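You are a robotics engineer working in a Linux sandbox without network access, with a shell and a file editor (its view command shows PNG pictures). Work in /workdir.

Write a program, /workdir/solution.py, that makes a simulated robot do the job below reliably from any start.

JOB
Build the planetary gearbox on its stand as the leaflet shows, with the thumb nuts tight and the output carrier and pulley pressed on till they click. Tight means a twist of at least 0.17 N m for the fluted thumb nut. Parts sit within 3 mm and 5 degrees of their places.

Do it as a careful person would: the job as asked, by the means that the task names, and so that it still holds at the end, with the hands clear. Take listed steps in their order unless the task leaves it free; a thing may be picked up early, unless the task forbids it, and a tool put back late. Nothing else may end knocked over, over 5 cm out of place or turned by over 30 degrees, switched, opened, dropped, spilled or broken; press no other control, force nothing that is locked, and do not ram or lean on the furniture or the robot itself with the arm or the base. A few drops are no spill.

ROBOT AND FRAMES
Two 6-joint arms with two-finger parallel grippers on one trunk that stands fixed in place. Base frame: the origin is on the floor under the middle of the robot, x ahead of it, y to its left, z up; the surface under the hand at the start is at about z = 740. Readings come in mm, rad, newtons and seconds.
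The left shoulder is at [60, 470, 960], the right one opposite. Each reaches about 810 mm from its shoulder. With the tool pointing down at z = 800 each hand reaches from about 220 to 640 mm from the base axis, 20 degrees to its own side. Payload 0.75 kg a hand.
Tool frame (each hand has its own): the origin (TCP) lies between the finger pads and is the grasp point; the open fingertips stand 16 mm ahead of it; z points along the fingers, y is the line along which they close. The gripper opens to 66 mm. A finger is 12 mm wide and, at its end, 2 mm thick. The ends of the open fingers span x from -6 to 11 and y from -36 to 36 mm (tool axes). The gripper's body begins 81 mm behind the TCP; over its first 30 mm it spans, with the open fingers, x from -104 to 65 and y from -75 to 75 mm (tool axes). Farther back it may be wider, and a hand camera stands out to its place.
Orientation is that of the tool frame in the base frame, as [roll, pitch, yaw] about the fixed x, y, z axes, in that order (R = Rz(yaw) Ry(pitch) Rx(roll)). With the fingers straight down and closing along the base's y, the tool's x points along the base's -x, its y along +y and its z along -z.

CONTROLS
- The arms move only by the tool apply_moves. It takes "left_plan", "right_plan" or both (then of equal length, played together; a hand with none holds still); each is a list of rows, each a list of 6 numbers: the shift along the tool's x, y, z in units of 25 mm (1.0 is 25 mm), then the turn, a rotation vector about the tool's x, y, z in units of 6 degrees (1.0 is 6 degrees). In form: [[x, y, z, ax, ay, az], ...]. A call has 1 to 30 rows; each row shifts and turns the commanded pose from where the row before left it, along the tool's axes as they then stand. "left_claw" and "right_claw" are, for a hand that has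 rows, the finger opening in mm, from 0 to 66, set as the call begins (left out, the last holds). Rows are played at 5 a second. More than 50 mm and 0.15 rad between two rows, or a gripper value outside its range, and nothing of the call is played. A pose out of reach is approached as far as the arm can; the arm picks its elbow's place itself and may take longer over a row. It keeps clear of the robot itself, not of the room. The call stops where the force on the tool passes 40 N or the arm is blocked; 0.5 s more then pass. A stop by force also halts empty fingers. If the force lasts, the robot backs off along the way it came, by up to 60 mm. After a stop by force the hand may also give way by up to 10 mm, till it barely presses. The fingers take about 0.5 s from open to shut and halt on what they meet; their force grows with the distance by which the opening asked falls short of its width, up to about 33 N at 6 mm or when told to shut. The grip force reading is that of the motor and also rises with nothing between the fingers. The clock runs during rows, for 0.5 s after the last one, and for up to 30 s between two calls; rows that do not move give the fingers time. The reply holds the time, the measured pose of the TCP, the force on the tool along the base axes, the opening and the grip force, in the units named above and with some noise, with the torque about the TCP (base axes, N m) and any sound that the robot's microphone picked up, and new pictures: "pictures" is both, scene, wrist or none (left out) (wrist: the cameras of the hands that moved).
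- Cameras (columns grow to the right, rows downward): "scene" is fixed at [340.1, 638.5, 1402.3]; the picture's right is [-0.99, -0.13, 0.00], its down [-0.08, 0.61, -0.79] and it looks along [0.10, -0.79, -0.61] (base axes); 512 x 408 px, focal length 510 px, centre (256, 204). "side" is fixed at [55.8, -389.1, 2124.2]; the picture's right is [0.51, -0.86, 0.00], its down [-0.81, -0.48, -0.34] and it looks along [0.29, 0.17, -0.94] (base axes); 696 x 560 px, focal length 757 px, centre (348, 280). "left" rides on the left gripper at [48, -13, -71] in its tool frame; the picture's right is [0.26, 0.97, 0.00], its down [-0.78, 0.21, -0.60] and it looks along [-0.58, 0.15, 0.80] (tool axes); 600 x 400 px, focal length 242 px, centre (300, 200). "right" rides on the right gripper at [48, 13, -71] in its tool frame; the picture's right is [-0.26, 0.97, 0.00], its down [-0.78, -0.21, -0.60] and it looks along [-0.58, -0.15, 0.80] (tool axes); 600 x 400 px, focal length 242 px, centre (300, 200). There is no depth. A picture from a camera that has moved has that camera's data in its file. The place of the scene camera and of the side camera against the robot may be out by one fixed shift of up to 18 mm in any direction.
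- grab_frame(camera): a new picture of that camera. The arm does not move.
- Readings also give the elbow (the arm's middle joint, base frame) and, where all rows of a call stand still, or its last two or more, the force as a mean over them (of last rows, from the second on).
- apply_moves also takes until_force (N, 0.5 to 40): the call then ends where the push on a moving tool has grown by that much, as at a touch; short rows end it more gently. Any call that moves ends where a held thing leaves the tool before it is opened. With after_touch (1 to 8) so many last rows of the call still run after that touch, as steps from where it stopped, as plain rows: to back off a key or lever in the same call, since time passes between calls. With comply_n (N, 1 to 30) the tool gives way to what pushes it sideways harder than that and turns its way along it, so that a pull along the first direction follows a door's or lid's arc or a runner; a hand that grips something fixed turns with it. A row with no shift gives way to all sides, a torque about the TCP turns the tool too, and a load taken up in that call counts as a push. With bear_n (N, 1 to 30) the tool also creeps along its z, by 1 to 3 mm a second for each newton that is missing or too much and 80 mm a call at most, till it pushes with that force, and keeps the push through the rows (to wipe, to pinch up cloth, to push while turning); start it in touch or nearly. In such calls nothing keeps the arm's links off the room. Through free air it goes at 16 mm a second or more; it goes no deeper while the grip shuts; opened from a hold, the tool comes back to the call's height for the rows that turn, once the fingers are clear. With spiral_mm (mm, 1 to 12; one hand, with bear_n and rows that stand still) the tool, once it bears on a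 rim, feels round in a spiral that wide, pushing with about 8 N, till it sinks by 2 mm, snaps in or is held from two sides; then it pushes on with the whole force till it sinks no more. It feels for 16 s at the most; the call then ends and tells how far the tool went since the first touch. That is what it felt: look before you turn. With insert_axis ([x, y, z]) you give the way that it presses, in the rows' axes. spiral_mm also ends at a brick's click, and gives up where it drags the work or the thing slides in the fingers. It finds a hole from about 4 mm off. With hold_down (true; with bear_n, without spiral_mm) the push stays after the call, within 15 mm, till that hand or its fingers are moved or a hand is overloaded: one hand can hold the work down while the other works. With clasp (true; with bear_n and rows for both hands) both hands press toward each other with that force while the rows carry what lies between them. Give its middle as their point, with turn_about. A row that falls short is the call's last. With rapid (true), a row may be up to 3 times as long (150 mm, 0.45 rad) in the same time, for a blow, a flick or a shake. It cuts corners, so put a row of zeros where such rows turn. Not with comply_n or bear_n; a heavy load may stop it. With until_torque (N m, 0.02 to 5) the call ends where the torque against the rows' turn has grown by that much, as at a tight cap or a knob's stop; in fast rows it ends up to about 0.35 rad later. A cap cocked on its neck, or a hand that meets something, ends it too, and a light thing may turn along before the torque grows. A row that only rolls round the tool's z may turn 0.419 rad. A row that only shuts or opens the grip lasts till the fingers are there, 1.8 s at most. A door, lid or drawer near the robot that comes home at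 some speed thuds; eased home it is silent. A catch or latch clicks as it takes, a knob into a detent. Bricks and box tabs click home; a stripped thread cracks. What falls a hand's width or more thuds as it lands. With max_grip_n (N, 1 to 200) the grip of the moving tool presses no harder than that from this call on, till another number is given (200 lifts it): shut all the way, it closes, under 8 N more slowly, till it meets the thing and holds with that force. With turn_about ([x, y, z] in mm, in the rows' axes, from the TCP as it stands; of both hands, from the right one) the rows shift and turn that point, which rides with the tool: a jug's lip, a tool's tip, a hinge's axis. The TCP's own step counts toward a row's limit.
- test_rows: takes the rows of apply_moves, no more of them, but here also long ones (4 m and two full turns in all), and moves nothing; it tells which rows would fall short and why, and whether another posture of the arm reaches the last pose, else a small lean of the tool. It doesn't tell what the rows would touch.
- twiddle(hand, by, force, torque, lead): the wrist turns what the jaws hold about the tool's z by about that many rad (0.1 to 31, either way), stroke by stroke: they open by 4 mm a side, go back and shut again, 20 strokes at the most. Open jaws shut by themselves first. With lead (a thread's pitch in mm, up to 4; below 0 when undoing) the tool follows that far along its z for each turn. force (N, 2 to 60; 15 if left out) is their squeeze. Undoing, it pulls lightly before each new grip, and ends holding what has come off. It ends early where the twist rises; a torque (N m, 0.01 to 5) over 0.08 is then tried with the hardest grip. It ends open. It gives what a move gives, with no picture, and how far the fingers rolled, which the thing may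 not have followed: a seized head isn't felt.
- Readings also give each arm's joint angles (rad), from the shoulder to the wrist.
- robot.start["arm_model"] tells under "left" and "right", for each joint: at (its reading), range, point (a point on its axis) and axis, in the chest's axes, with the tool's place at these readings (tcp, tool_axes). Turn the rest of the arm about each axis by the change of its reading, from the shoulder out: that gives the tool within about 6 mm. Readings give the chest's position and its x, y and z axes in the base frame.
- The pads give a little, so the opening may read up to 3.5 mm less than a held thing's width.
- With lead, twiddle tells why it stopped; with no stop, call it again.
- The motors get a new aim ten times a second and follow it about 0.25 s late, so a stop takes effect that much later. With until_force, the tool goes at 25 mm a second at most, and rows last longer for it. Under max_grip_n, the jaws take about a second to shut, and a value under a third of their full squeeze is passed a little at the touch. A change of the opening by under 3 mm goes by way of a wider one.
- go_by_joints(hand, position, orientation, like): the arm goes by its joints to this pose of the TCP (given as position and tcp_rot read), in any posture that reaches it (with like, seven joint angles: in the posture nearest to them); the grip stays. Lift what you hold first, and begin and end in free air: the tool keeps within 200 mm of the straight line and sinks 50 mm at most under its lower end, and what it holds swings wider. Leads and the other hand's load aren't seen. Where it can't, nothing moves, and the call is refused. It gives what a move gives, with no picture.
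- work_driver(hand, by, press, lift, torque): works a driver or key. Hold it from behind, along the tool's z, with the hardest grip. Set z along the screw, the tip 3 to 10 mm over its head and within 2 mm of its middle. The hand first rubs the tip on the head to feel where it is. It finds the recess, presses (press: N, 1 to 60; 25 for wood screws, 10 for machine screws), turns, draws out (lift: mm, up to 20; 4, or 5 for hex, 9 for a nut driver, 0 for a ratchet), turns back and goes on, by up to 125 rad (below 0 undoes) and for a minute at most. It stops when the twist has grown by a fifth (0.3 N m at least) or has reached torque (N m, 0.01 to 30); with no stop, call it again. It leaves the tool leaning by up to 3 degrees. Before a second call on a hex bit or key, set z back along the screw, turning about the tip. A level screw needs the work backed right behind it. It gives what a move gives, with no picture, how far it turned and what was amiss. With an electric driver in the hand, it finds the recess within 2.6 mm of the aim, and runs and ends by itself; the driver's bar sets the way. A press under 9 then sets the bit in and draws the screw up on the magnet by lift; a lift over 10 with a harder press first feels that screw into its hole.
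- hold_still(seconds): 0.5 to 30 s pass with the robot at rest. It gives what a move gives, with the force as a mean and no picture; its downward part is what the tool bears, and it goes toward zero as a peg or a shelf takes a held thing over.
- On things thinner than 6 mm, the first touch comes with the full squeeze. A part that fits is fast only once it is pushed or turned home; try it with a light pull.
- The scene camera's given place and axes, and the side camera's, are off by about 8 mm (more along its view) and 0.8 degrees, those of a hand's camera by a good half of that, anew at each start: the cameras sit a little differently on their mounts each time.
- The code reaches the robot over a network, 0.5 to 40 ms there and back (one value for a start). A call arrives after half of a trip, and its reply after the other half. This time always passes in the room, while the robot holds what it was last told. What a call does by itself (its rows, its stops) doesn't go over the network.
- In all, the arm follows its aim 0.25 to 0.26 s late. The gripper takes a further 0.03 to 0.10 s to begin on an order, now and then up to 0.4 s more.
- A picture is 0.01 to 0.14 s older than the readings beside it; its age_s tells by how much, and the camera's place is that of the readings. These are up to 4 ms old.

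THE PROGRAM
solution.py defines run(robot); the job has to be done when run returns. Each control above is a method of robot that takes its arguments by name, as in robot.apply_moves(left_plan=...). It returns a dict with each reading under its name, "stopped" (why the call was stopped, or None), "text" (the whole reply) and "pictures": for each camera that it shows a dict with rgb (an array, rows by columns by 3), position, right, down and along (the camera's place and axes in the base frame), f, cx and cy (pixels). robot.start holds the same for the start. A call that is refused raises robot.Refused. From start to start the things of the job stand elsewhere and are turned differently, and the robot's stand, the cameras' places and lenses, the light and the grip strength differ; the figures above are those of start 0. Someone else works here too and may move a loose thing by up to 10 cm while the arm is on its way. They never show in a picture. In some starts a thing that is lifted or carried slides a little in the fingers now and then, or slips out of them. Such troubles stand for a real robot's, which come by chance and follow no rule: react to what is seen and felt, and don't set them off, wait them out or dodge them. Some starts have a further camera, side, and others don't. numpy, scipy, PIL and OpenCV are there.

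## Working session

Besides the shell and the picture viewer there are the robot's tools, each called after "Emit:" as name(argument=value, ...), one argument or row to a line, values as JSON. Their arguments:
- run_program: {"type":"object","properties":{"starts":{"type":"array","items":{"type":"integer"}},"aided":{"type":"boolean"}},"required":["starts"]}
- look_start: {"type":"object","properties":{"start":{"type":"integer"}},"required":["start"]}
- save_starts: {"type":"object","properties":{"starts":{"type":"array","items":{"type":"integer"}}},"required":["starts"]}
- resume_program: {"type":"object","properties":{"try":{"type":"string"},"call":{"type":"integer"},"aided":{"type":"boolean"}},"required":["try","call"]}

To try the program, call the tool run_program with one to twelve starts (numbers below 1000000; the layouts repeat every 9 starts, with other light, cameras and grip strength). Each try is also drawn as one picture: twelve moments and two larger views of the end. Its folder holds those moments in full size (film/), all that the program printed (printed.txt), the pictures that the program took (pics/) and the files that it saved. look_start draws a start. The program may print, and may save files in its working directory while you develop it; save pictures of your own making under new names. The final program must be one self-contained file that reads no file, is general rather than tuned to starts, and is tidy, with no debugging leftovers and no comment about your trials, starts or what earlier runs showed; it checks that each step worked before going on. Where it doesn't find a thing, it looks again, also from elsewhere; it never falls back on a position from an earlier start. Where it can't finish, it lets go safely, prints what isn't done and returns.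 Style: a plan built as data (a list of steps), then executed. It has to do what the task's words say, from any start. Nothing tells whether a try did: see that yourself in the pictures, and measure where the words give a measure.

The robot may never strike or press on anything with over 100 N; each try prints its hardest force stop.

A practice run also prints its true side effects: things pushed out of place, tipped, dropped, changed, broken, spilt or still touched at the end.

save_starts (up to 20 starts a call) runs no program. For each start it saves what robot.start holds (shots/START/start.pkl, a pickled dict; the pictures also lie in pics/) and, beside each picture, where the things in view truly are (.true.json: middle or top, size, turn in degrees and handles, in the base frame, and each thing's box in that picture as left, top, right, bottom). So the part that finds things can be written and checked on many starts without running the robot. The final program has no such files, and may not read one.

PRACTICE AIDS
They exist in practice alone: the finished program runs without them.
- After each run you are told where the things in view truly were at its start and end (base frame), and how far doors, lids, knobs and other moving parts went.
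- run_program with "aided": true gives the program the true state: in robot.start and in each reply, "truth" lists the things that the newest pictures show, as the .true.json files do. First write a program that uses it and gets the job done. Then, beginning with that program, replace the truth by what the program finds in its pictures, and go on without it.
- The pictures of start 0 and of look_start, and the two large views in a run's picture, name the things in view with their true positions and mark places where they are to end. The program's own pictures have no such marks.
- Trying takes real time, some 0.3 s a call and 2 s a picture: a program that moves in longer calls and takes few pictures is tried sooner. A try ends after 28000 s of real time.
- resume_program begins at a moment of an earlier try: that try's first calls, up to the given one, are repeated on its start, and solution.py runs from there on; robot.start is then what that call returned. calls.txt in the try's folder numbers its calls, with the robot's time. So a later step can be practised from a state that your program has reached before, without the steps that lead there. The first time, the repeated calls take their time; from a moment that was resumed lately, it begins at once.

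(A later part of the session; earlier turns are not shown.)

```bash
cd /workdir && sed -n 1,270p src/90_builder.py
```

```text
# ---------------------------------------------------------------- building

SLID = variances(3, 3, 3, 0.15, 0.15, 0.15)
SWIVELLED = variances(0.5, 0.5, 0, 0, 0, 0.04)
LEFT_ALONE = variances(0.7, 0.7, 2.0, 0.015, 0.015, 0.06)
STIRRED = variances(0.2, 0.2, 0.1, 0.002, 0.002, 0.04)
SNAP_ON = ("output", "pulley")
PITCH = 1.0                             # of the studs' thread
TIGHT, AMPLY_TIGHT = 0.19, 0.27         # N m


class Builder(Scout):
    """Carries out the steps of the plan. It works on one part at a time."""

    def __init__(self, robot):
        super().__init__(robot)
        self.kind, self.number, self.part, self.arm, self.turn = None, 0, None, self.arms[1], 0.0
        self.free_lag = np.zeros(6)     # the arm's, when it last went down through free air

    # ---- where the part is to go

    @property
    def fitting(self):
        return FITTING[self.kind]

    def built(self, kind):
        return [thing for thing in self.map.all(kind) if thing.built_in]

    def seat(self):
        """The part's pose when it is home, going by the parts that are there. Gears are turned so as to mesh."""
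        ahead = yaw_of(self.stand.pose)

        def on(kind, yaw=0.0, radius=0.0, angle=0.0):
            x, y, _ = self.built(kind)[0].place + rot_z(ahead + angle) @ [radius, 0, 0]
            return upright(x, y, TABLE + self.fitting.seat, ahead + yaw + self.turn)

        def angle_of(kind, period):
            return wrap(yaw_of(self.built(kind)[0].pose) - ahead, period)

        if self.kind in ("motor", "ring", "bridge"):
            return on("stand")
        if self.kind == "nut":
            return on("stand", 0, STUD_CIRCLE, self.number * rad(120))
        if self.kind == "carrier":
            return on("motor")
        carrier, ring = angle_of("carrier", rad(90)), angle_of("ring", rad(10))
        if self.kind == "sun":
            return on("motor", 4 * carrier - 3 * ring)
        if self.kind == "planet":
            return on("carrier", rad(15) - 2 * carrier + 3 * ring, PIN_CIRCLE, carrier + self.number * rad(90))
        return on("carrier", carrier) if self.kind == "output" else on("output")

    def goal(self, height, aside=(0, 0), yaw=0.0):
        """The tool pose that holds the part so far over its seat."""
        there = shifted(self.seat() @ upright(0, 0, 0, yaw), [*aside, height])
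        return there @ inv(self.part.pose) @ inv(from_twist(self.map.jitter))

    def height(self):
        """Of the held part, over its seat."""
        return -self.arm.miss(self.goal(0), self.part.pose[:3, 3])[0][2]

    def ways(self):
        self.turn = 0.0
        return Ways(self.arms, self.kind, shifted(self.seat(), UP * self.fitting.clear), self.terrain(self.part))

    def choose_turn(self):
        """Of the turns that leave the part looking the same, takes the one that suits the hand best."""
        terrain, gaps = self.terrain(self.part), [self.fitting.width + RELEASE]
        period = self.part.shape.period * (self.kind != "nut") or rad(5)
        score, yaw = max((rating(self.arm, self.goal(self.fitting.clear, yaw=yaw), gaps, terrain, 0.07)[0] + (yaw == 0), yaw)
                         for yaw in np.arange(0, 2 * np.pi - 0.01, period))
        self.turn += yaw
        say("TURN", F(score), F(deg(stance(self.goal(0))[1:])))  # dev
        if score == -np.inf:
            raise Mishap("it can't be brought to its place as it is held")
        return yaw

    # ---- taking and holding

    def rise(self):
        for _ in range(3):
            if stance(self.arm.tool())[0][2] > CRUISE - 15 or self.arm.line(at_cruise(self.arm.tool())):
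                break

    def holding(self):
        return self.arm.gap > max(self.fitting.width - 4, 1.5)

    def feel(self):
        if not self.holding():
            raise Mishap("it is not in the fingers")

    def watch(self):
        """Looks at the held part and at what is below it. The part may have slid in the fingers."""
        self.feel()
        self.map.shake(self.part, variances(0.3, 0.3, 0.3, 0.01, 0.01, 0.01))
        self.photograph(self.arm)
        slid = self.map.has_shifted(self.view, self.part, SLID)
        if self.part not in self.study(self.view) and not slid:
            raise Mishap("it was not made out in the fingers")
        say(" held", self.where(), truth(self.arm, self.part))  # dev

    def take(self, fair):
        """Takes the part. Where there is no fair way from where it lies to its seat, it is first set down elsewhere."""
        self.part = self.find(self.kind)
        ways, terrain = self.ways(), self.terrain()
        way = ways.best(self.part.pose, terrain)
        if way.score < min(fair, ways.attainable - 2):
            lifting = ways.best(self.part.pose, terrain, direct=False)
            say("POOR", F(way.score), F(lifting.score), F(ways.attainable))  # dev
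            if lifting.score > way.score + 2:
                self.lift(lifting)
                self.put_down()
                way = ways.best(self.part.pose, self.terrain())
        self.lift(way)

    def make_sure(self):
        if self.part not in self.look(self.arm, scan=True):
            raise Mishap("it was not where it had been seen")

    def lift(self, way):
        if way.arm is None:
            raise Mishap("no hand can take it where it lies")
        arm = self.arm = way.arm
        grasp = lambda height=0: shifted(self.part.world @ way.hold, UP * height)
        say("PICK", self.kind, arm.side, F(deg(stance(grasp())[1:])), way.gap, F(way.score))  # dev
        self.go(arm, overlooking(grasp(), self.part.shape.radius), claw=way.gap)
        self.make_sure()
        arm.travel(at_cruise(grasp()))
        above = self.part.shape.top - self.fitting.pinch + 14
        arm.line(grasp(above))
        self.make_sure()
        arm.settle(grasp(above), 2, 8, tries=3)
        arm.line(grasp(3), step=8)
        self.make_sure()
        arm.settle(grasp(), 0.7, 0.8)
        in_hand = inv(arm.tool()) @ self.part.world
        arm.rest(claw=0)
        self.feel()
        self.chart_bare(self.part)
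        centred = shifted(in_hand, [0, -carry(in_hand @ way.hold, TIP)[1], 0])
        self.map.put(self.part, centred, variances(1, 1, 1, 0.04, 0.04, 0.06), arm)
        arm.load, arm.least_gap = carry(centred, self.part.shape.cloud[::7]), max(self.fitting.width - 4, 1.5)
        arm.line(shifted(arm.tool(), UP * 30), step=10)
        self.watch()
        self.rise()

    def put_down(self):
        """Stands the part on a free spot of the table from which it can be taken in a good way."""
        ways, options = self.ways(), []
        for spot in self.free_spots(self.part, ways.terrain):
            for yaw in rad(np.arange(0, 360, 15)):
                pose = upright(*spot, TABLE, yaw)
                score = rating(self.arm, pose @ inv(self.part.pose), [self.fitting.width + RELEASE], ways.terrain)[0]
                if score > -np.inf:
                    options.append((min(score + 3, ways.best(pose, ways.terrain).score) - norm(spot - self.part.place[:2]) / 150, pose))
        if not options:
            raise Unfinished(f"there is no room to set the {self.kind} down")
        score, pose = max(options, key=lambda option: option[0])
        say("PUT DOWN", F(score), F(pose[:2, 3]), F(deg(yaw_of(pose))), len(options))  # dev
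        goal = lambda height: shifted(pose, UP * height) @ inv(self.part.pose)
        self.go(self.arm, at_cruise(goal(0)))
        self.arm.line(goal(30))
        self.arm.line(goal(7), step=8)
        self.free_lag = self.arm.lag()
        for _ in range(10):
            if self.part.place[2] < TABLE - 2 or self.arm.push() > 4:
                break
            self.steer(goal(0), 0.5, 2, free=self.part.place[2] > TABLE + 2)
        self.let_go(upright(*self.part.place[:2], TABLE, yaw_of(self.part.world)))

    # ---- bringing the part home

    def hover(self):
        """Brings the held part to just over its guide."""
        entry = self.fitting.entry - self.fitting.seat
        self.choose_turn()
        for _ in range(3):
            self.go(self.arm, at_cruise(self.goal(entry)))
            self.watch()
            if not self.choose_turn():
                break
        for above, step in ((68 if self.kind == "motor" else 14, 25), (7, 8)):
            self.arm.line(self.goal(entry + above), step)
            self.watch()
        self.arm.settle(self.goal(entry + 4), 0.6, 2, self.part.pose[:3, 3], tries=5)
        self.watch()

    def lower(self):
        """Lowers the part in small steps. Where it comes to rest too early, it feels round for its way in."""
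        entry, floor = self.fitting.entry - self.fitting.seat, self.fitting.let_go
        lowest, stuck, self.free_lag = np.inf, 0, self.arm.lag()
        for _ in range(120):
            height, push = self.height(), self.arm.push()
            near_enough = 3.2 if stuck > 4 else 1.8 if push > 3.5 else 0.5
            if height < floor + min(near_enough, self.fitting.leeway) or self.clicked():
                return
            if height < lowest - 1:
                lowest, stuck = height, 0
            elif push > 2.5:
                stuck += 1
                if stuck > 40:
                    break
                if stuck % 8 == 3:
                    self.watch()
            radius = min(0.35 * np.sqrt(max(stuck - 3, 0)), 2)
            aside = radius * np.array([np.cos(2.4 * stuck), np.sin(2.4 * stuck)])
            yaw = rad(2) * radius * np.sin(0.9 * stuck) * (self.part.shape.turns > 0)
            down = min(2 if height > entry - 3 else 3, height - floor + 0.3, 0.8 * (4.2 - push))
            self.steer(self.goal(0, aside, yaw), 0.7 if stuck or height > entry - 1 else 0.4, max(down, -1), height > entry + 1)
            if stuck or self.arm.push() > 2.5: say(self.where(), "stuck" * (stuck > 0))  # dev
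        raise Mishap("it would not go in")

    def steer(self, goal, gain, down, free=False):
        """One step down, and some of the way toward the goal's place and turn."""
        point = self.part.pose[:3, 3]
        shift, turn = self.arm.miss(goal, point)
        self.arm.nudge(np.r_[gain * shift[:2], -down], gain * turn, point)
        if free and abs(self.arm.push()) < 2.5:
            self.free_lag = self.arm.lag()
        if not self.clicked():
            self.feel()

    def clicked(self):
        return self.kind in SNAP_ON and self.arm.heard("snap", "click")

    def press(self):
        """Presses the part on till it clicks."""
        for _ in range(30):
            if self.clicked():
                return
            if self.arm.push() > 25:
                break
            self.steer(self.goal(0), 0.5, 2)
            say("press", self.where())  # dev
        raise Mishap("it did not click")

    def square_up(self):
        """Turns the carrier, by the part in hand, till its pins stand on the stand's axes."""
        self.arm.relax(self.free_lag)
        for _ in range(4):
            self.map.shake(self.part, SWIVELLED)
            if self.part not in self.look(self.arm):
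                return
            turn = wrap(yaw_of(self.stand.pose) - yaw_of(self.part.world), rad(90))
            say("SQUARE", F(deg(turn)))  # dev
            if abs(turn) < rad(1.2):
                return
            axis = levelled(self.part.world)
            motion = axis @ upright(0, 0, 0, turn) @ inv(axis)
            self.arm.settle(motion @ self.arm.tool(), 0.3, 2, tries=2)
            for kind, spin in (("carrier", 0), ("planet", -3), ("sun", 3)):
                for thing in self.built(kind):
                    thing.pose = motion @ thing.pose @ upright(0, 0, 0, spin * turn)

    def let_go(self, expected):
        """Lets the part go, and looks at it from close by and from farther off. Tells whether it is where it should be."""
        self.arm.relax(self.free_lag)
        self.arm.unload()
        self.arm.rest(claw=self.fitting.width + RELEASE)
        self.map.put(self.part, expected, LEFT_ALONE)
        for thing in self.map.things:
            if thing.built_in and thing is not self.stand:
                self.map.shake(thing, STIRRED)
        left_at = self.arm.tool()
        self.arm.line(shifted(left_at, UP * 25), step=8)
        self.photograph(self.arm)
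        self.map.has_shifted(self.view, self.part, SLID)
        seen = self.part in self.study(self.view)
```

```bash
cd /workdir && sed -n 271,510p src/90_builder.py
```

```text
        say("near", self.kind, seen, self.where())  # dev
        self.rise()
        self.arm.travel(overlooking(shifted(left_at, rot_z(stance(left_at)[1]) @ [-30, 0, 0]), 25))
        seen |= self.part in self.look(self.arm)
        say("PLACED", self.kind, seen, self.where(), truth(self.arm, self.part))  # dev
        off = self.part.place - expected[:3, 3]
        return seen and norm(off[:2]) < 2.5 and off[2] < 2.8 and tilt_of(self.part.pose) < rad(5)

    def resting_place(self):
        """Where the part comes to rest when it is let go on its guide."""
        return shifted(self.seat(), UP * self.fitting.let_go * (self.kind == "nut"))

    def recover(self, regrip):
        """Gets the hand back to cruising height, and the map to say where the part is."""
        if self.part.holder is not None and self.holding():
            self.rise()
            if regrip:
                self.put_down()
            return
        if self.part.holder is not None: say("LOST at", F(self.part.place))  # dev
        if self.part in self.map.things and (self.part.holder is not None or self.part.place[2] < TABLE + 4):
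            self.forget(self.part)
        self.part.holder = None
        self.arm.rest(claw=min(self.fitting.width + 12, OPEN))
        self.rise()
        self.arm.rest(claw=OPEN)
        self.look(self.arm, scan=True)

    def slipped_home(self):
        """Whether the part has left the fingers over its guide, and has slid home."""
        return (self.part.holder is not None and not self.holding() and norm((self.part.place - self.seat()[:3, 3])[:2]) < 6
                and self.let_go(self.resting_place()))

    def bring_home(self):
        self.arm.sounds.clear()
        self.hover()
        self.lower()
        if self.kind in SNAP_ON:
            self.press()
        if self.kind in ("carrier", "output"):
            self.square_up()
        if not self.let_go(self.resting_place()) and not self.clicked():
            raise Mishap("it did not stay where it was put")

    # ---- the actions of the plan

    def fit(self, kind, number=0):
        """Takes a part and sets it on its seat. A part that snaps on is pressed till it clicks."""
        self.kind, self.number, failures = kind, number, 0
        for attempt in range(8):
            try:
                if attempt:
                    self.recover(regrip=failures > 1)
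                if self.part is None or self.part.holder is None:
                    failures = 0
                    self.take(fair=5.5 - attempt)
                    mark(self, f"{kind}{number}_picked")  # dev
                self.bring_home()
                break
            except Mishap as mishap:
                reason, failures = mishap, failures + 1
                say("MISHAP", mishap); mark(self, f"{kind}{number}_mishap{attempt}")  # dev
                if kind not in SNAP_ON and self.slipped_home():
                    break
        else:
            raise Unfinished(f"the {kind} could not be fitted ({reason})")
        self.part.built_in = True

    def tighten(self, kind, number):
        """Screws down the nut that stands on this stud. If it comes off, it is put on again."""
        self.kind, self.number, self.turn = kind, number, 0.0
        for attempt in range(3):
            if attempt:
                self.part.built_in = False
                self.forget(self.part)
                self.fit(kind, number)
            self.part = min(self.built(kind), key=lambda nut: norm(nut.place - self.seat()[:3, 3]))
            wrench = Wrench(self)
            self.arm = wrench.arm
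            try:
                return wrench.screw_down()
            except Mishap as mishap:
                reason = mishap
                say("MISHAP", mishap); mark(self, f"{kind}{number}_off{attempt}")  # dev
            finally:
                self.arm.line(shifted(self.arm.tool(), UP * 25), step=8)
                self.rise()
        raise Unfinished(f"a nut could not be screwed down ({reason})")

    def inspect(self):
        """A last look at whether the outer parts are all still in their places."""
        unseen = {thing for kind in ("ring", "bridge", "nut", "pulley") for thing in self.built(kind)}
        for aside in ((-70, -60), (-120, -10), (-30, -90)):
            pose = self.over(self.arms[1], self.stand.place[:2] + aside)
            if unseen and pose is not None:
                self.go(self.arms[1], pose, claw=OPEN)
                unseen -= self.look(self.arms[1])
        if unseen:
            raise Unfinished("these were not seen in their places: " + ", ".join(thing.kind for thing in unseen))

    def withdraw(self):
        """Sets down whatever is still in the fingers, and takes both hands away."""
        if self.part is not None and self.part.holder is not None:
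            with suppress(Mishap, Unfinished):
                self.recover(regrip=True)
        self.rise()
        for arm in self.arms:
            arm.travel(self.over(arm, PARKING[arm.side]))


class Wrench:
    """Turns a nut by strokes about its upright axis: grip, turn, open, go back."""
    PINCH, GAP, LIGHT_GRIP = 6.0, 30.0, 20.0

    def __init__(self, builder):
        self.builder, self.nut, self.lag = builder, builder.part, np.zeros(6)
        swing = choose_swing(builder.arms, builder.seat()[:3, 3] + UP * self.PINCH, self.GAP, builder.terrain(self.nut))
        if swing is None:
            raise Unfinished("no hand can turn a nut")
        self.arm, self.lean, self.first, self.last = swing
        self.heading = self.middle = (self.first + self.last) / 2
        say("SWING", self.arm.side, F(deg(swing[1:])))  # dev

    def pose(self, heading, above=0.0):
        return leaning(self.nut.place + UP * (self.PINCH + above), heading, self.lean)

    def swing(self, heading, above=0.0, **options):
        """Turns the hand about the nut, to this heading."""
        headings = np.linspace(self.heading, heading, int(abs(heading - self.heading) / 0.1) + 2)[1:]
        self.arm.follow([self.arm.solve(self.pose(a, above)) for a in headings], self.lag, **options)
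        self.heading = heading

    def height(self):
        return self.nut.place[2] - self.builder.seat()[2, 3]

    def look(self):
        if not any(self.nut in self.builder.look(self.arm) for _ in range(2)):
            raise Mishap("it has come off its stud")

    def approach(self):
        self.builder.go(self.arm, at_cruise(self.pose(self.middle)), claw=self.GAP + 6)
        self.builder.look(self.arm)
        self.arm.line(self.pose(self.middle, 24), step=10)
        self.builder.look(self.arm)
        self.arm.settle(self.pose(self.middle, 24), 2, 8, tries=3)
        self.arm.line(self.pose(self.middle, 3), step=10)
        self.look()
        self.arm.settle(self.pose(self.middle), 1, 1)
        self.lag = self.arm.lag()

    def go_back(self, heading, within):
        self.swing(heading, claw=self.GAP)
        self.arm.settle(self.pose(heading), within, within, tries=4)
        self.lag += 0.6 * (self.arm.lag() - self.lag)

    def spin(self, angle, widest=np.pi, within=2.5):
        """Quick strokes with a grip so light that it slips once the nut is down. Then looks how far it has got."""
        stroke = min(self.first - self.last, widest)
        for _ in range(int(angle / stroke) + 1):
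            self.go_back(self.middle + stroke / 2, within)
            self.swing(self.middle - stroke / 2, -np.clip(self.height(), 1, 4), claw=self.LIGHT_GRIP)
        self.arm.rest(claw=self.GAP)
        self.builder.map.shake(self.nut, variances(0.1, 0.1, 0.2 + PITCH * angle / (2 * np.pi), 0, 0, 0.4))
        self.nut.pose = shifted(self.nut.pose, -UP * np.clip(self.height(), 0, PITCH * angle / (2 * np.pi)) / 2)
        self.look()
        say("spun", F(self.height(), 2), truth(self.arm, self.nut))  # dev

    def slow_stroke(self, claw, enough=np.inf):
        """Turns in small steps till the twist is enough. Returns the twists felt, each the mean of two steps."""
        self.go_back(self.first, within=1.0)
        self.arm.rest(claw=claw)
        felt, stroke = [], min(self.first - self.last, rad(45))
        for heading in np.linspace(self.first, self.first - stroke, int(stroke / rad(2.5)) + 2)[1:]:
            self.swing(heading)
            felt.append(self.arm.twist(self.nut.place))
            if len(felt) > 1 and np.mean(felt[-2:]) > enough:
                break
        self.arm.relax(self.lag)
        self.arm.rest(claw=self.GAP)
        say("slow", claw, F(felt, 2))  # dev
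        return np.convolve(felt, [0.5, 0.5], "valid")

    def screw_down(self):
        """Starts the nut with short, exact strokes, runs it down and makes it tight."""
        self.approach()
        self.spin(rad(100), widest=rad(24), within=1.0)
        for _ in range(10):
            before = self.height()
            if before < 0.6:
                break
            self.spin(2 * np.pi * min(before - 0.3, 1.5) / PITCH)
            if self.height() > before - 0.1 and self.height() < 2:
                break
        friction = np.median(self.slow_stroke(self.GAP))
        best, stalls = 0.0, 0
        for _ in range(14):
            twist = self.slow_stroke(0, friction + AMPLY_TIGHT).max() - friction
            best, stalls = max(best, twist), stalls + (twist > 0.12)
            if best > AMPLY_TIGHT or stalls >= 4 and best > TIGHT + 0.02:
                break
            if not stalls:
                self.spin(rad(90))
        say("TIGHT", F(best, 2), F(self.height(), 2))  # dev
        if best < TIGHT or self.height() > 2.5:
            raise Unfinished(f"a nut stands {self.height():.1f} mm high, with a twist of {best:.2f} N m")


# ---------------------------------------------------------------- the plan

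PLAN = [("survey",),
        ("fit", "motor"),
        ("fit", "ring"),
        ("fit", "carrier"),
        ("fit", "sun"),
        *(("fit", "planet", pin) for pin in (0, 1, 3, 2)),
        ("fit", "output"),
        ("fit", "bridge"),
        *((action, "nut", stud) for stud in range(3) for action in ("fit", "tighten")),
        ("fit", "bearing"),
        ("fit", "collar"),
        ("fit", "pulley"),
        ("inspect",)]


def run(robot):
    builder, to_do = Builder(robot), list(PLAN)
    try:
        while to_do:
            action, *details = to_do[0]
            getattr(builder, action)(*details)
            to_do.pop(0)
        print("The gearbox is built.")
    except (Unfinished, robot.Refused) as reason:
        print(f"Stopped, as {reason}. Not done:", "; ".join(" ".join(map(str, step)) for step in to_do))
    with suppress(robot.Refused):
        builder.withdraw()
```

```bash
cd /workdir && ls runs | tail -50 | tr '\n' ' '; echo; cat v/drops.py; cat dev.py | head -120; cat v/t6.py; cat x/collect.py; cat x/keys.py | cut -c1-200 | head; cat x/m.py
```

```text
019_start9 020_start1 020_start9 021_start1 022_start1 023_start1 024_start1 025_start1 026_start1 027_start1 028_start2 028_start3 028_start4 028_start9 029_start2 029_start4 029_start9 030_start2 030_start4 030_start5 030_start9 031_start2 031_start4 031_start5 031_start6 031_start7 031_start9 032_start6 033_start6 034_start18 034_start19 034_start20 034_start21 034_start22 034_start23 034_start24 034_start25 034_start26 035_start0 035_start1 035_start10 035_start11 035_start2 035_start3 035_start4 035_start5 035_start6 035_start7 035_start8 035_start9 
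import sys
from dev import *
for d in sorted(glob.glob(f'runs/{sys.argv[1]}*')):
    L=pickle.load(open(f'{d}/log.pkl','rb'));held={'left':0,'right':0};notes=open(d+'/notes.txt').read().split('\n')
    picks=[(int(l.split()[0][1:-1]),l.split()[2]) for l in notes if ' PICK ' in l]
    for n,(k,kw,o) in enumerate(L,1):
        h='left' if 'left_plan' in kw else 'right';g=o[h+'_finger_gap']
        if h+'_claw' in kw: held[h]=(kw[h+'_claw']==0 and g>1.5);t0=o['clock']
        elif held[h] and (g<1.5 or 'left the tool' in (o['stopped'] or '')):
            held[h]=0;kind=[p for m,p in picks if m<=n][-1]
            tip=stance(frame(o[h+'_position'],Rotation.from_euler('xyz',o[h+'_tcp_rot']).as_matrix()))[0]
            after=[[(t['centre'],t['yaw'],t.get('tilt')) for t in oo.get('truth',[]) if NAMES.get(t['name'])==kind] for _,_,oo in L[n-1:n+12]]
            after=[a for a in after if a]
            print(d[5:],n,kind,'tip',F(tip,0),'grip',L[n-2][2][h+'_gripper_force'],'->',after[-1] if after else None)
import glob,pickle,os,sys,time
_src=''.join(open(f).read() for f in sorted(glob.glob('/workdir/src/*.py'))+['/workdir/x/dev_head.py'])
open('/tmp/all.py','w').write(_src)
exec(compile(_src,'/tmp/all.py','exec'))
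np.set_printoptions(suppress=True,linewidth=200,precision=2)
from mont import mont,gam
def overlay(view,P,sc=3,box=None,col=(255,0,255),flip=False,pad=12,g=.7):
    uv=view.project(P)
    if box is None: box=np.r_[np.maximum(uv.min(0)-pad,0),uv.max(0)+pad].astype(int)
    im=cv2.resize(gam(view.rgb[box[1]:box[3],box[0]:box[2]],g),None,fx=sc,fy=sc,interpolation=2)
    for u,v in ((uv-box[:2]+.5)*sc-.5): cv2.circle(im,(int(round(u)),int(round(v))),0 if sc<4 else 1,col,-1)
    return np.ascontiguousarray(im[::-1,::-1]) if flip else im
def fitsize(im,s):
    k=s/max(im.shape[:2]);return cv2.resize(im,None,fx=k,fy=k,interpolation=cv2.INTER_AREA if k<1 else 2)
class Fake:
    def __init__(s,start): s.start=start
NAMES={"bare stepper motor":'motor',"ring gear housing":'ring',"pinned planet carrier":'carrier',"sun gear":'sun',"planet gear":'planet',"output carrier":'output',"bearing bridge":'bridge',"fluted thumb nut":'nut',"sealed bearing":'bearing',"spacer collar":'collar',"belt pulley":'pulley'}
def true_parts(s):
    import truth;out=[]
    for t in truth.truth(s%9):
        if t['name'] not in NAMES: continue
        k=NAMES[t['name']];a=rad(t['yaw']+90*(k in('ring','bridge')));c=np.array(t['centre'][:2])-{'ring':6.7,'bridge':12.5}.get(k,0)*np.array([np.cos(a),np.sin(a)])
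        out.append((k,upright(*c,TABLE,a)))
    return out
def load_survey(s,run='01[24]'):
    st,L=pickle.load(open(glob.glob(f'runs/{run}_start{s}/log.pkl')[-1],'rb'))
    arms={h:Arm(Fake(st),h) for h in('left','right')};V=[]
    for h,r in L: arms[h].read(r);V.append(View(arms[h]))
    return arms,V
def load_job(run,name,make=None):
    d=sorted(glob.glob(f'runs/{run}*'))[-1];st=pickle.load(open(f'{d}/state_{name}.pkl','rb'));L=pickle.load(open(f'{d}/log.pkl','rb'))
    job=(make or globals().get('Builder',Scout))(Fake(L[0][2]));set_state(job,st)
    return job,L
def picfiles(d,off=0):
    L=pickle.load(open(f'{d}/log.pkl','rb'))
    fs=sorted((f for f in glob.glob(d+'/pics/*.png') if not os.path.basename(f).startswith('000_')),key=lambda f:int(os.path.basename(f).split('_')[0]))
    ns=[n+1+off for n,(k,kw,o) in enumerate(L) if 'pictures' in kw]
    return dict(zip(ns,fs)),L
def view_at(job,P,L,n):
    k,kw,o=L[n-1];h='left' if 'left_plan' in kw else 'right';a=job.arms[h=='right']
    o['pictures'][h]['rgb']=np.ascontiguousarray(cv2.imread(P[n])[...,::-1]);a.read(o);return View(a)
def dsets(pat='035'):
    out=[]
    for d in sorted(glob.glob(f'runs/{pat}*'),key=lambda d:(d[:8],int(d.split('start')[1]))):
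        P,L=picfiles(d);P=dict(zip([n+1 for n,(k,kw,o) in enumerate(L) if 'pictures' in kw or k=='grab_frame'],sorted((f for f in glob.glob(d+'/pics/*.png') if not os.path.basename(f).startswith('000_')),key=lambda f:int(os.path.basename(f).split('_')[0]))))
        cur=None;ref=[]
        for l in open(d+'/notes.txt'):
            w=l.split()
            if len(w)<2 or not w[0].startswith('['): continue
            n=int(w[0][1:-1])
            if w[1]=='DROP':
                prev=cur;cur=dict(d=d,kind=w[2],over=w[3]=='True',at=np.array(w[4:6],float),views=[],P=P,L=L,n=n,ref=[c for c in out if c['d']==d and c['over']][-1]['views'] if prev else ref);out.append(cur)
            elif w[1]=='MARK' and cur: cur['mark']=w[2]
            elif w[1]=='VIEW': (cur['views'] if cur else ref).append(n)
        for c in out:
            if c['d']==d:
                before=[t['centre'] for k,kw,o in L[:c['n']-3] for t in o.get('truth',[]) if NAMES.get(t['name'])==c['kind']]
                ts={tuple(t['centre']):t for n in c['views'] for t in L[n-1][2].get('truth',[]) if NAMES.get(t['name'])==c['kind']}
                c['truth']=max(ts.values(),key=lambda t:min(norm(np.subtract(t['centre'],b)) for b in before),default=None)
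    return out
def prepared(c):
    job=Builder(Fake(c['L'][0][2]));set_state(job,pickle.load(open(f"{c['d']}/state_{c['mark']}.pkl",'rb')))
    for t in job.map.things:
        if t.built_in and t is not job.stand: job.map.shake(t,variances(1,1,.1,.002,.002,.08))
    V=[]
    for n in c['views']:
        v=view_at(job,c['P'],c['L'],n);job.study(v);V.append(v)
    return job,V
class _A:
    def __init__(s,e,u): s.e=e;s.usual_share=u
    def eye(s): return s.e
def samples(f='v/drops035.pkl'):
    S=pickle.load(open(f,'rb'))
    for s in S:
        V=[]
        for x in s['views']:
            v=View.__new__(View);v.rgb,v.pose,v.q,v.gap,v.f,v.centre,v.tone,e,u=x;v.arm=_A(e,u);v._strength=None;V.append(v)
        s['views']=V;m=Map.__new__(Map);m.things=[];s['map']=m
        for k,T,b in s['things']: t=Thing(k,T,None);t.built_in=b;m.things.append(t)
    return S
from dev import *
S=samples()
def centre(s):
    st=s['map'].all('stand')[0].place;true=np.array([535,-90,740] if st[0]<560 else [585,-40,740]);return s['truth']['centre']+st-true
def err(s,T):
    sh=SHAPES[s['kind']];return norm(carry(T,[0,0,sh.top/2])-centre(s))-OFFS.get(s['kind'],0),deg(tilt_of(T))
OFFS={'ring':6.7,'bridge':12.5}
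for i in map(int,sys.argv[1:]):
    s=S[i];t0=time.time();tr=s['truth'];near=norm(s['at']-tr['centre'][:2])<70 and s['over'];spot=s['map'].all('stand')[0].place[:2] if near else np.array(tr['centre'][:2])+[10,-10]
    L=Locator(s['map'],s['views'],s['kind'],spot);L.locate(100 if near else 40);R=sorted(L.guesses,key=lambda g:-g.score)
    o=f"{i} {s['kind']} {tr.get('tilt')} t {time.time()-t0:.0f}"
    for T in L.distinct([g.pose for g in R],3):
        g=next(g for g in R if g.pose is T);o+=' | '+F([g.score,g.share,L.colour_score(T)],2)+' err '+F(err(s,T))
    print(o);pickle.dump([tuple(g) for g in R],open(f'/tmp/R{i}.pkl','wb'));sys.stdout.flush()
STAGE={0:('motor',0),1:('ring',0),2:('carrier',0),3:('sun',0),4:('planet',1),5:('planet',2),6:('output',0),7:('bridge',0),8:('nut',0),9:('motor',0),10:('ring',0),11:('carrier',0)}
def stand_views(job,tag):
    for arm,way in zip(job.arms[::-1],(-1,1)):
        for back,aside,side in ((130,10,0),(50,50,0),(10,110,0)):
            pose=job.over(arm,job.stand.place[:2]+[-back,way*aside],side)
            if pose is not None:
                job.go(arm,pose,claw=OPEN);job.look(arm);say('VIEW',tag)
    job.arms[0].travel(job.over(job.arms[0],PARKING['left']))
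    job.arms[0].robot.grab_frame(camera='scene');say('SCENE',tag)
def drop(job,kind,number,rng,over,own):
    job.kind,job.number=kind,number
    job.part=job.find(kind)
    if own: job.take(0)
    else:
        w=Ways(job.arms,kind,shifted(job.stand.pose,UP*130),job.terrain(job.part));job.lift(w.best(job.part.pose,job.terrain(),direct=False))
    arm=job.arm;hold=inv(job.part.pose)
    if over:
        if own:
            job.choose_turn();entry=job.fitting.entry-job.fitting.seat;aside=rng.normal(size=2)*8
            job.go(arm,at_cruise(job.goal(entry,aside)))
            if rng.random()<.4: arm.line(job.goal(entry+(45 if kind=='motor' else 25),aside))
        else: job.go(arm,job.over(arm,job.stand.place[:2]+rng.normal(size=2)*20))
    else:
        tip,h,l=stance(arm.tool());spot=np.array([rng.uniform(380,480),rng.uniform(-60,-10)+(-200 if arm.side=='right' else 220)])
        T=leaning(np.r_[spot,CRUISE],arm.bearing(spot)+rad(30)+np.pi,-rad(rng.uniform(0,40)))
        say('neg',F(to_spare(arm.solve(T)),2));job.go(arm,T)
    at=job.part.place[:2].copy();arm.unload();arm.rest(claw=OPEN);arm.rest(5);job.part.holder=None;job.forget(job.part);job.wanted=[]
    say('DROP',kind,over,F(at));job.rise();mark(job,f'drop{REC[0].n}_{kind}')
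    if over: stand_views(job,kind)
    else:
        for back,aside,side in ((90,0,0),(60,50,1),(40,-50,0)):
            pose=job.over(arm,at+[-back,aside],side)
            if pose is not None: job.go(arm,pose,claw=OPEN);job.look(arm,scan=True);say('VIEW',kind)
    say('END',[(t['centre'],t['yaw'],t.get('tilt')) for o in REC[0].log[-1:] for t in o[2].get('truth',[]) if NAMES.get(t['name'])==kind])
def main(job):
    s=start_no(job);rng=np.random.default_rng(s);kind,number=STAGE[s];job.step=0
    for st in PLAN:
        if st[0]=='tighten': continue
        if st[0]=='fit' and (st[1],(st+(0,))[2])==(kind,number): break
        getattr(job,st[0])(*st[1:])
    stand_views(job,'ref')
    todo=[(kind,number,True,True)]
    late=s in(6,7,8)
    big=[k for k in('carrier','output','bridge','ring') if k!=kind and any(t.loose for t in job.map.all(k))]
    small=[k for k in('nut','bearing','collar','pulley','planet','sun') if any(t.loose for t in job.map.all(k))]
    small=list(rng.permutation(small));big=list(rng.permutation(big))
    todo+=[(k,0,True,False) for k in small[:4 if late else 2]]+[(k,0,False,False) for k in small[4 if late else 2:][:2]+big[:2]]
    for k,n,over,own in todo:
        try: drop(job,str(k),n,rng,over,own)
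        except (Mishap,Unfinished) as e: say('skip',k,e);job.arm.unload();job.arm.rest(claw=OPEN);job.rise()
KEYS={0: [286.5, -18.7, 992.6, 347.0, -335.4, 1037.5, 241.8, 510.1], 1: [351.6, -3.5, 992.2, 384.4, -403.5, 1084.7, 241.8, 497.2], 2: [351.7, 18.8, 992.4, 339.1, -362.5, 1083.7, 241.8, 452.6], 3: [288
def start_no(job):
    st=job.arms[0].robot.start;k=np.r_[st['left_position'],st['right_position'],st['pictures']['left']['f'],st['pictures']['scene']['f']]
    return min(KEYS,key=lambda s:norm(k-KEYS[s]))
def main(job): steps(job)
```

```bash
cd /workdir && for r in runs/034_*; do echo $r; ./py v/drops.py $(basename $r) 2>&1 | cut -c1-220; done
```

```text
runs/034_start18
runs/034_start19
runs/034_start20
034_start20 78 motor tip 586 -41 828 grip 32.9 -> [([561.0, -44.0, 781.0], -82.0, 62)]
runs/034_start21
034_start21 873 nut tip 531 -38 914 grip 32.4 -> [([640.0, -130.0, 748.0], 53.0, 0), ([723.0, -403.0, 748.0], -67.0, 0), ([533.0, -435.0, 748.0], -119.0, 0)]
runs/034_start22
runs/034_start23
034_start23 56 motor tip 586 -35 809 grip 32.8 -> [([585.0, -40.0, 777.0], -90.0, 0)]
runs/034_start24
034_start24 60 motor tip 531 43 972 grip 26.1 -> [([466.0, 22.0, 771.0], -115.0, 0)]
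034_start24 84 ring tip 700 190 777 grip 26.4 -> [([690.0, 140.0, 751.0], -96.0, 0)]
runs/034_start25
034_start25 108 ring tip 672 205 908 grip 30.3 -> [([684.0, 216.0, 751.0], -87.0, 0)]
034_start25 239 sun tip 441 -136 900 grip 29.7 -> [([475.0, -158.0, 749.0], -143.0, 180)]
034_start25 542 nut tip 672 -322 900 grip 0.1 -> [([737.0, -401.0, 748.0], -117.0, 0), ([747.0, -304.0, 752.0], -48.0, 90), ([560.0, -394.0, 748.0], -100.0, 0)]
runs/034_start26
```

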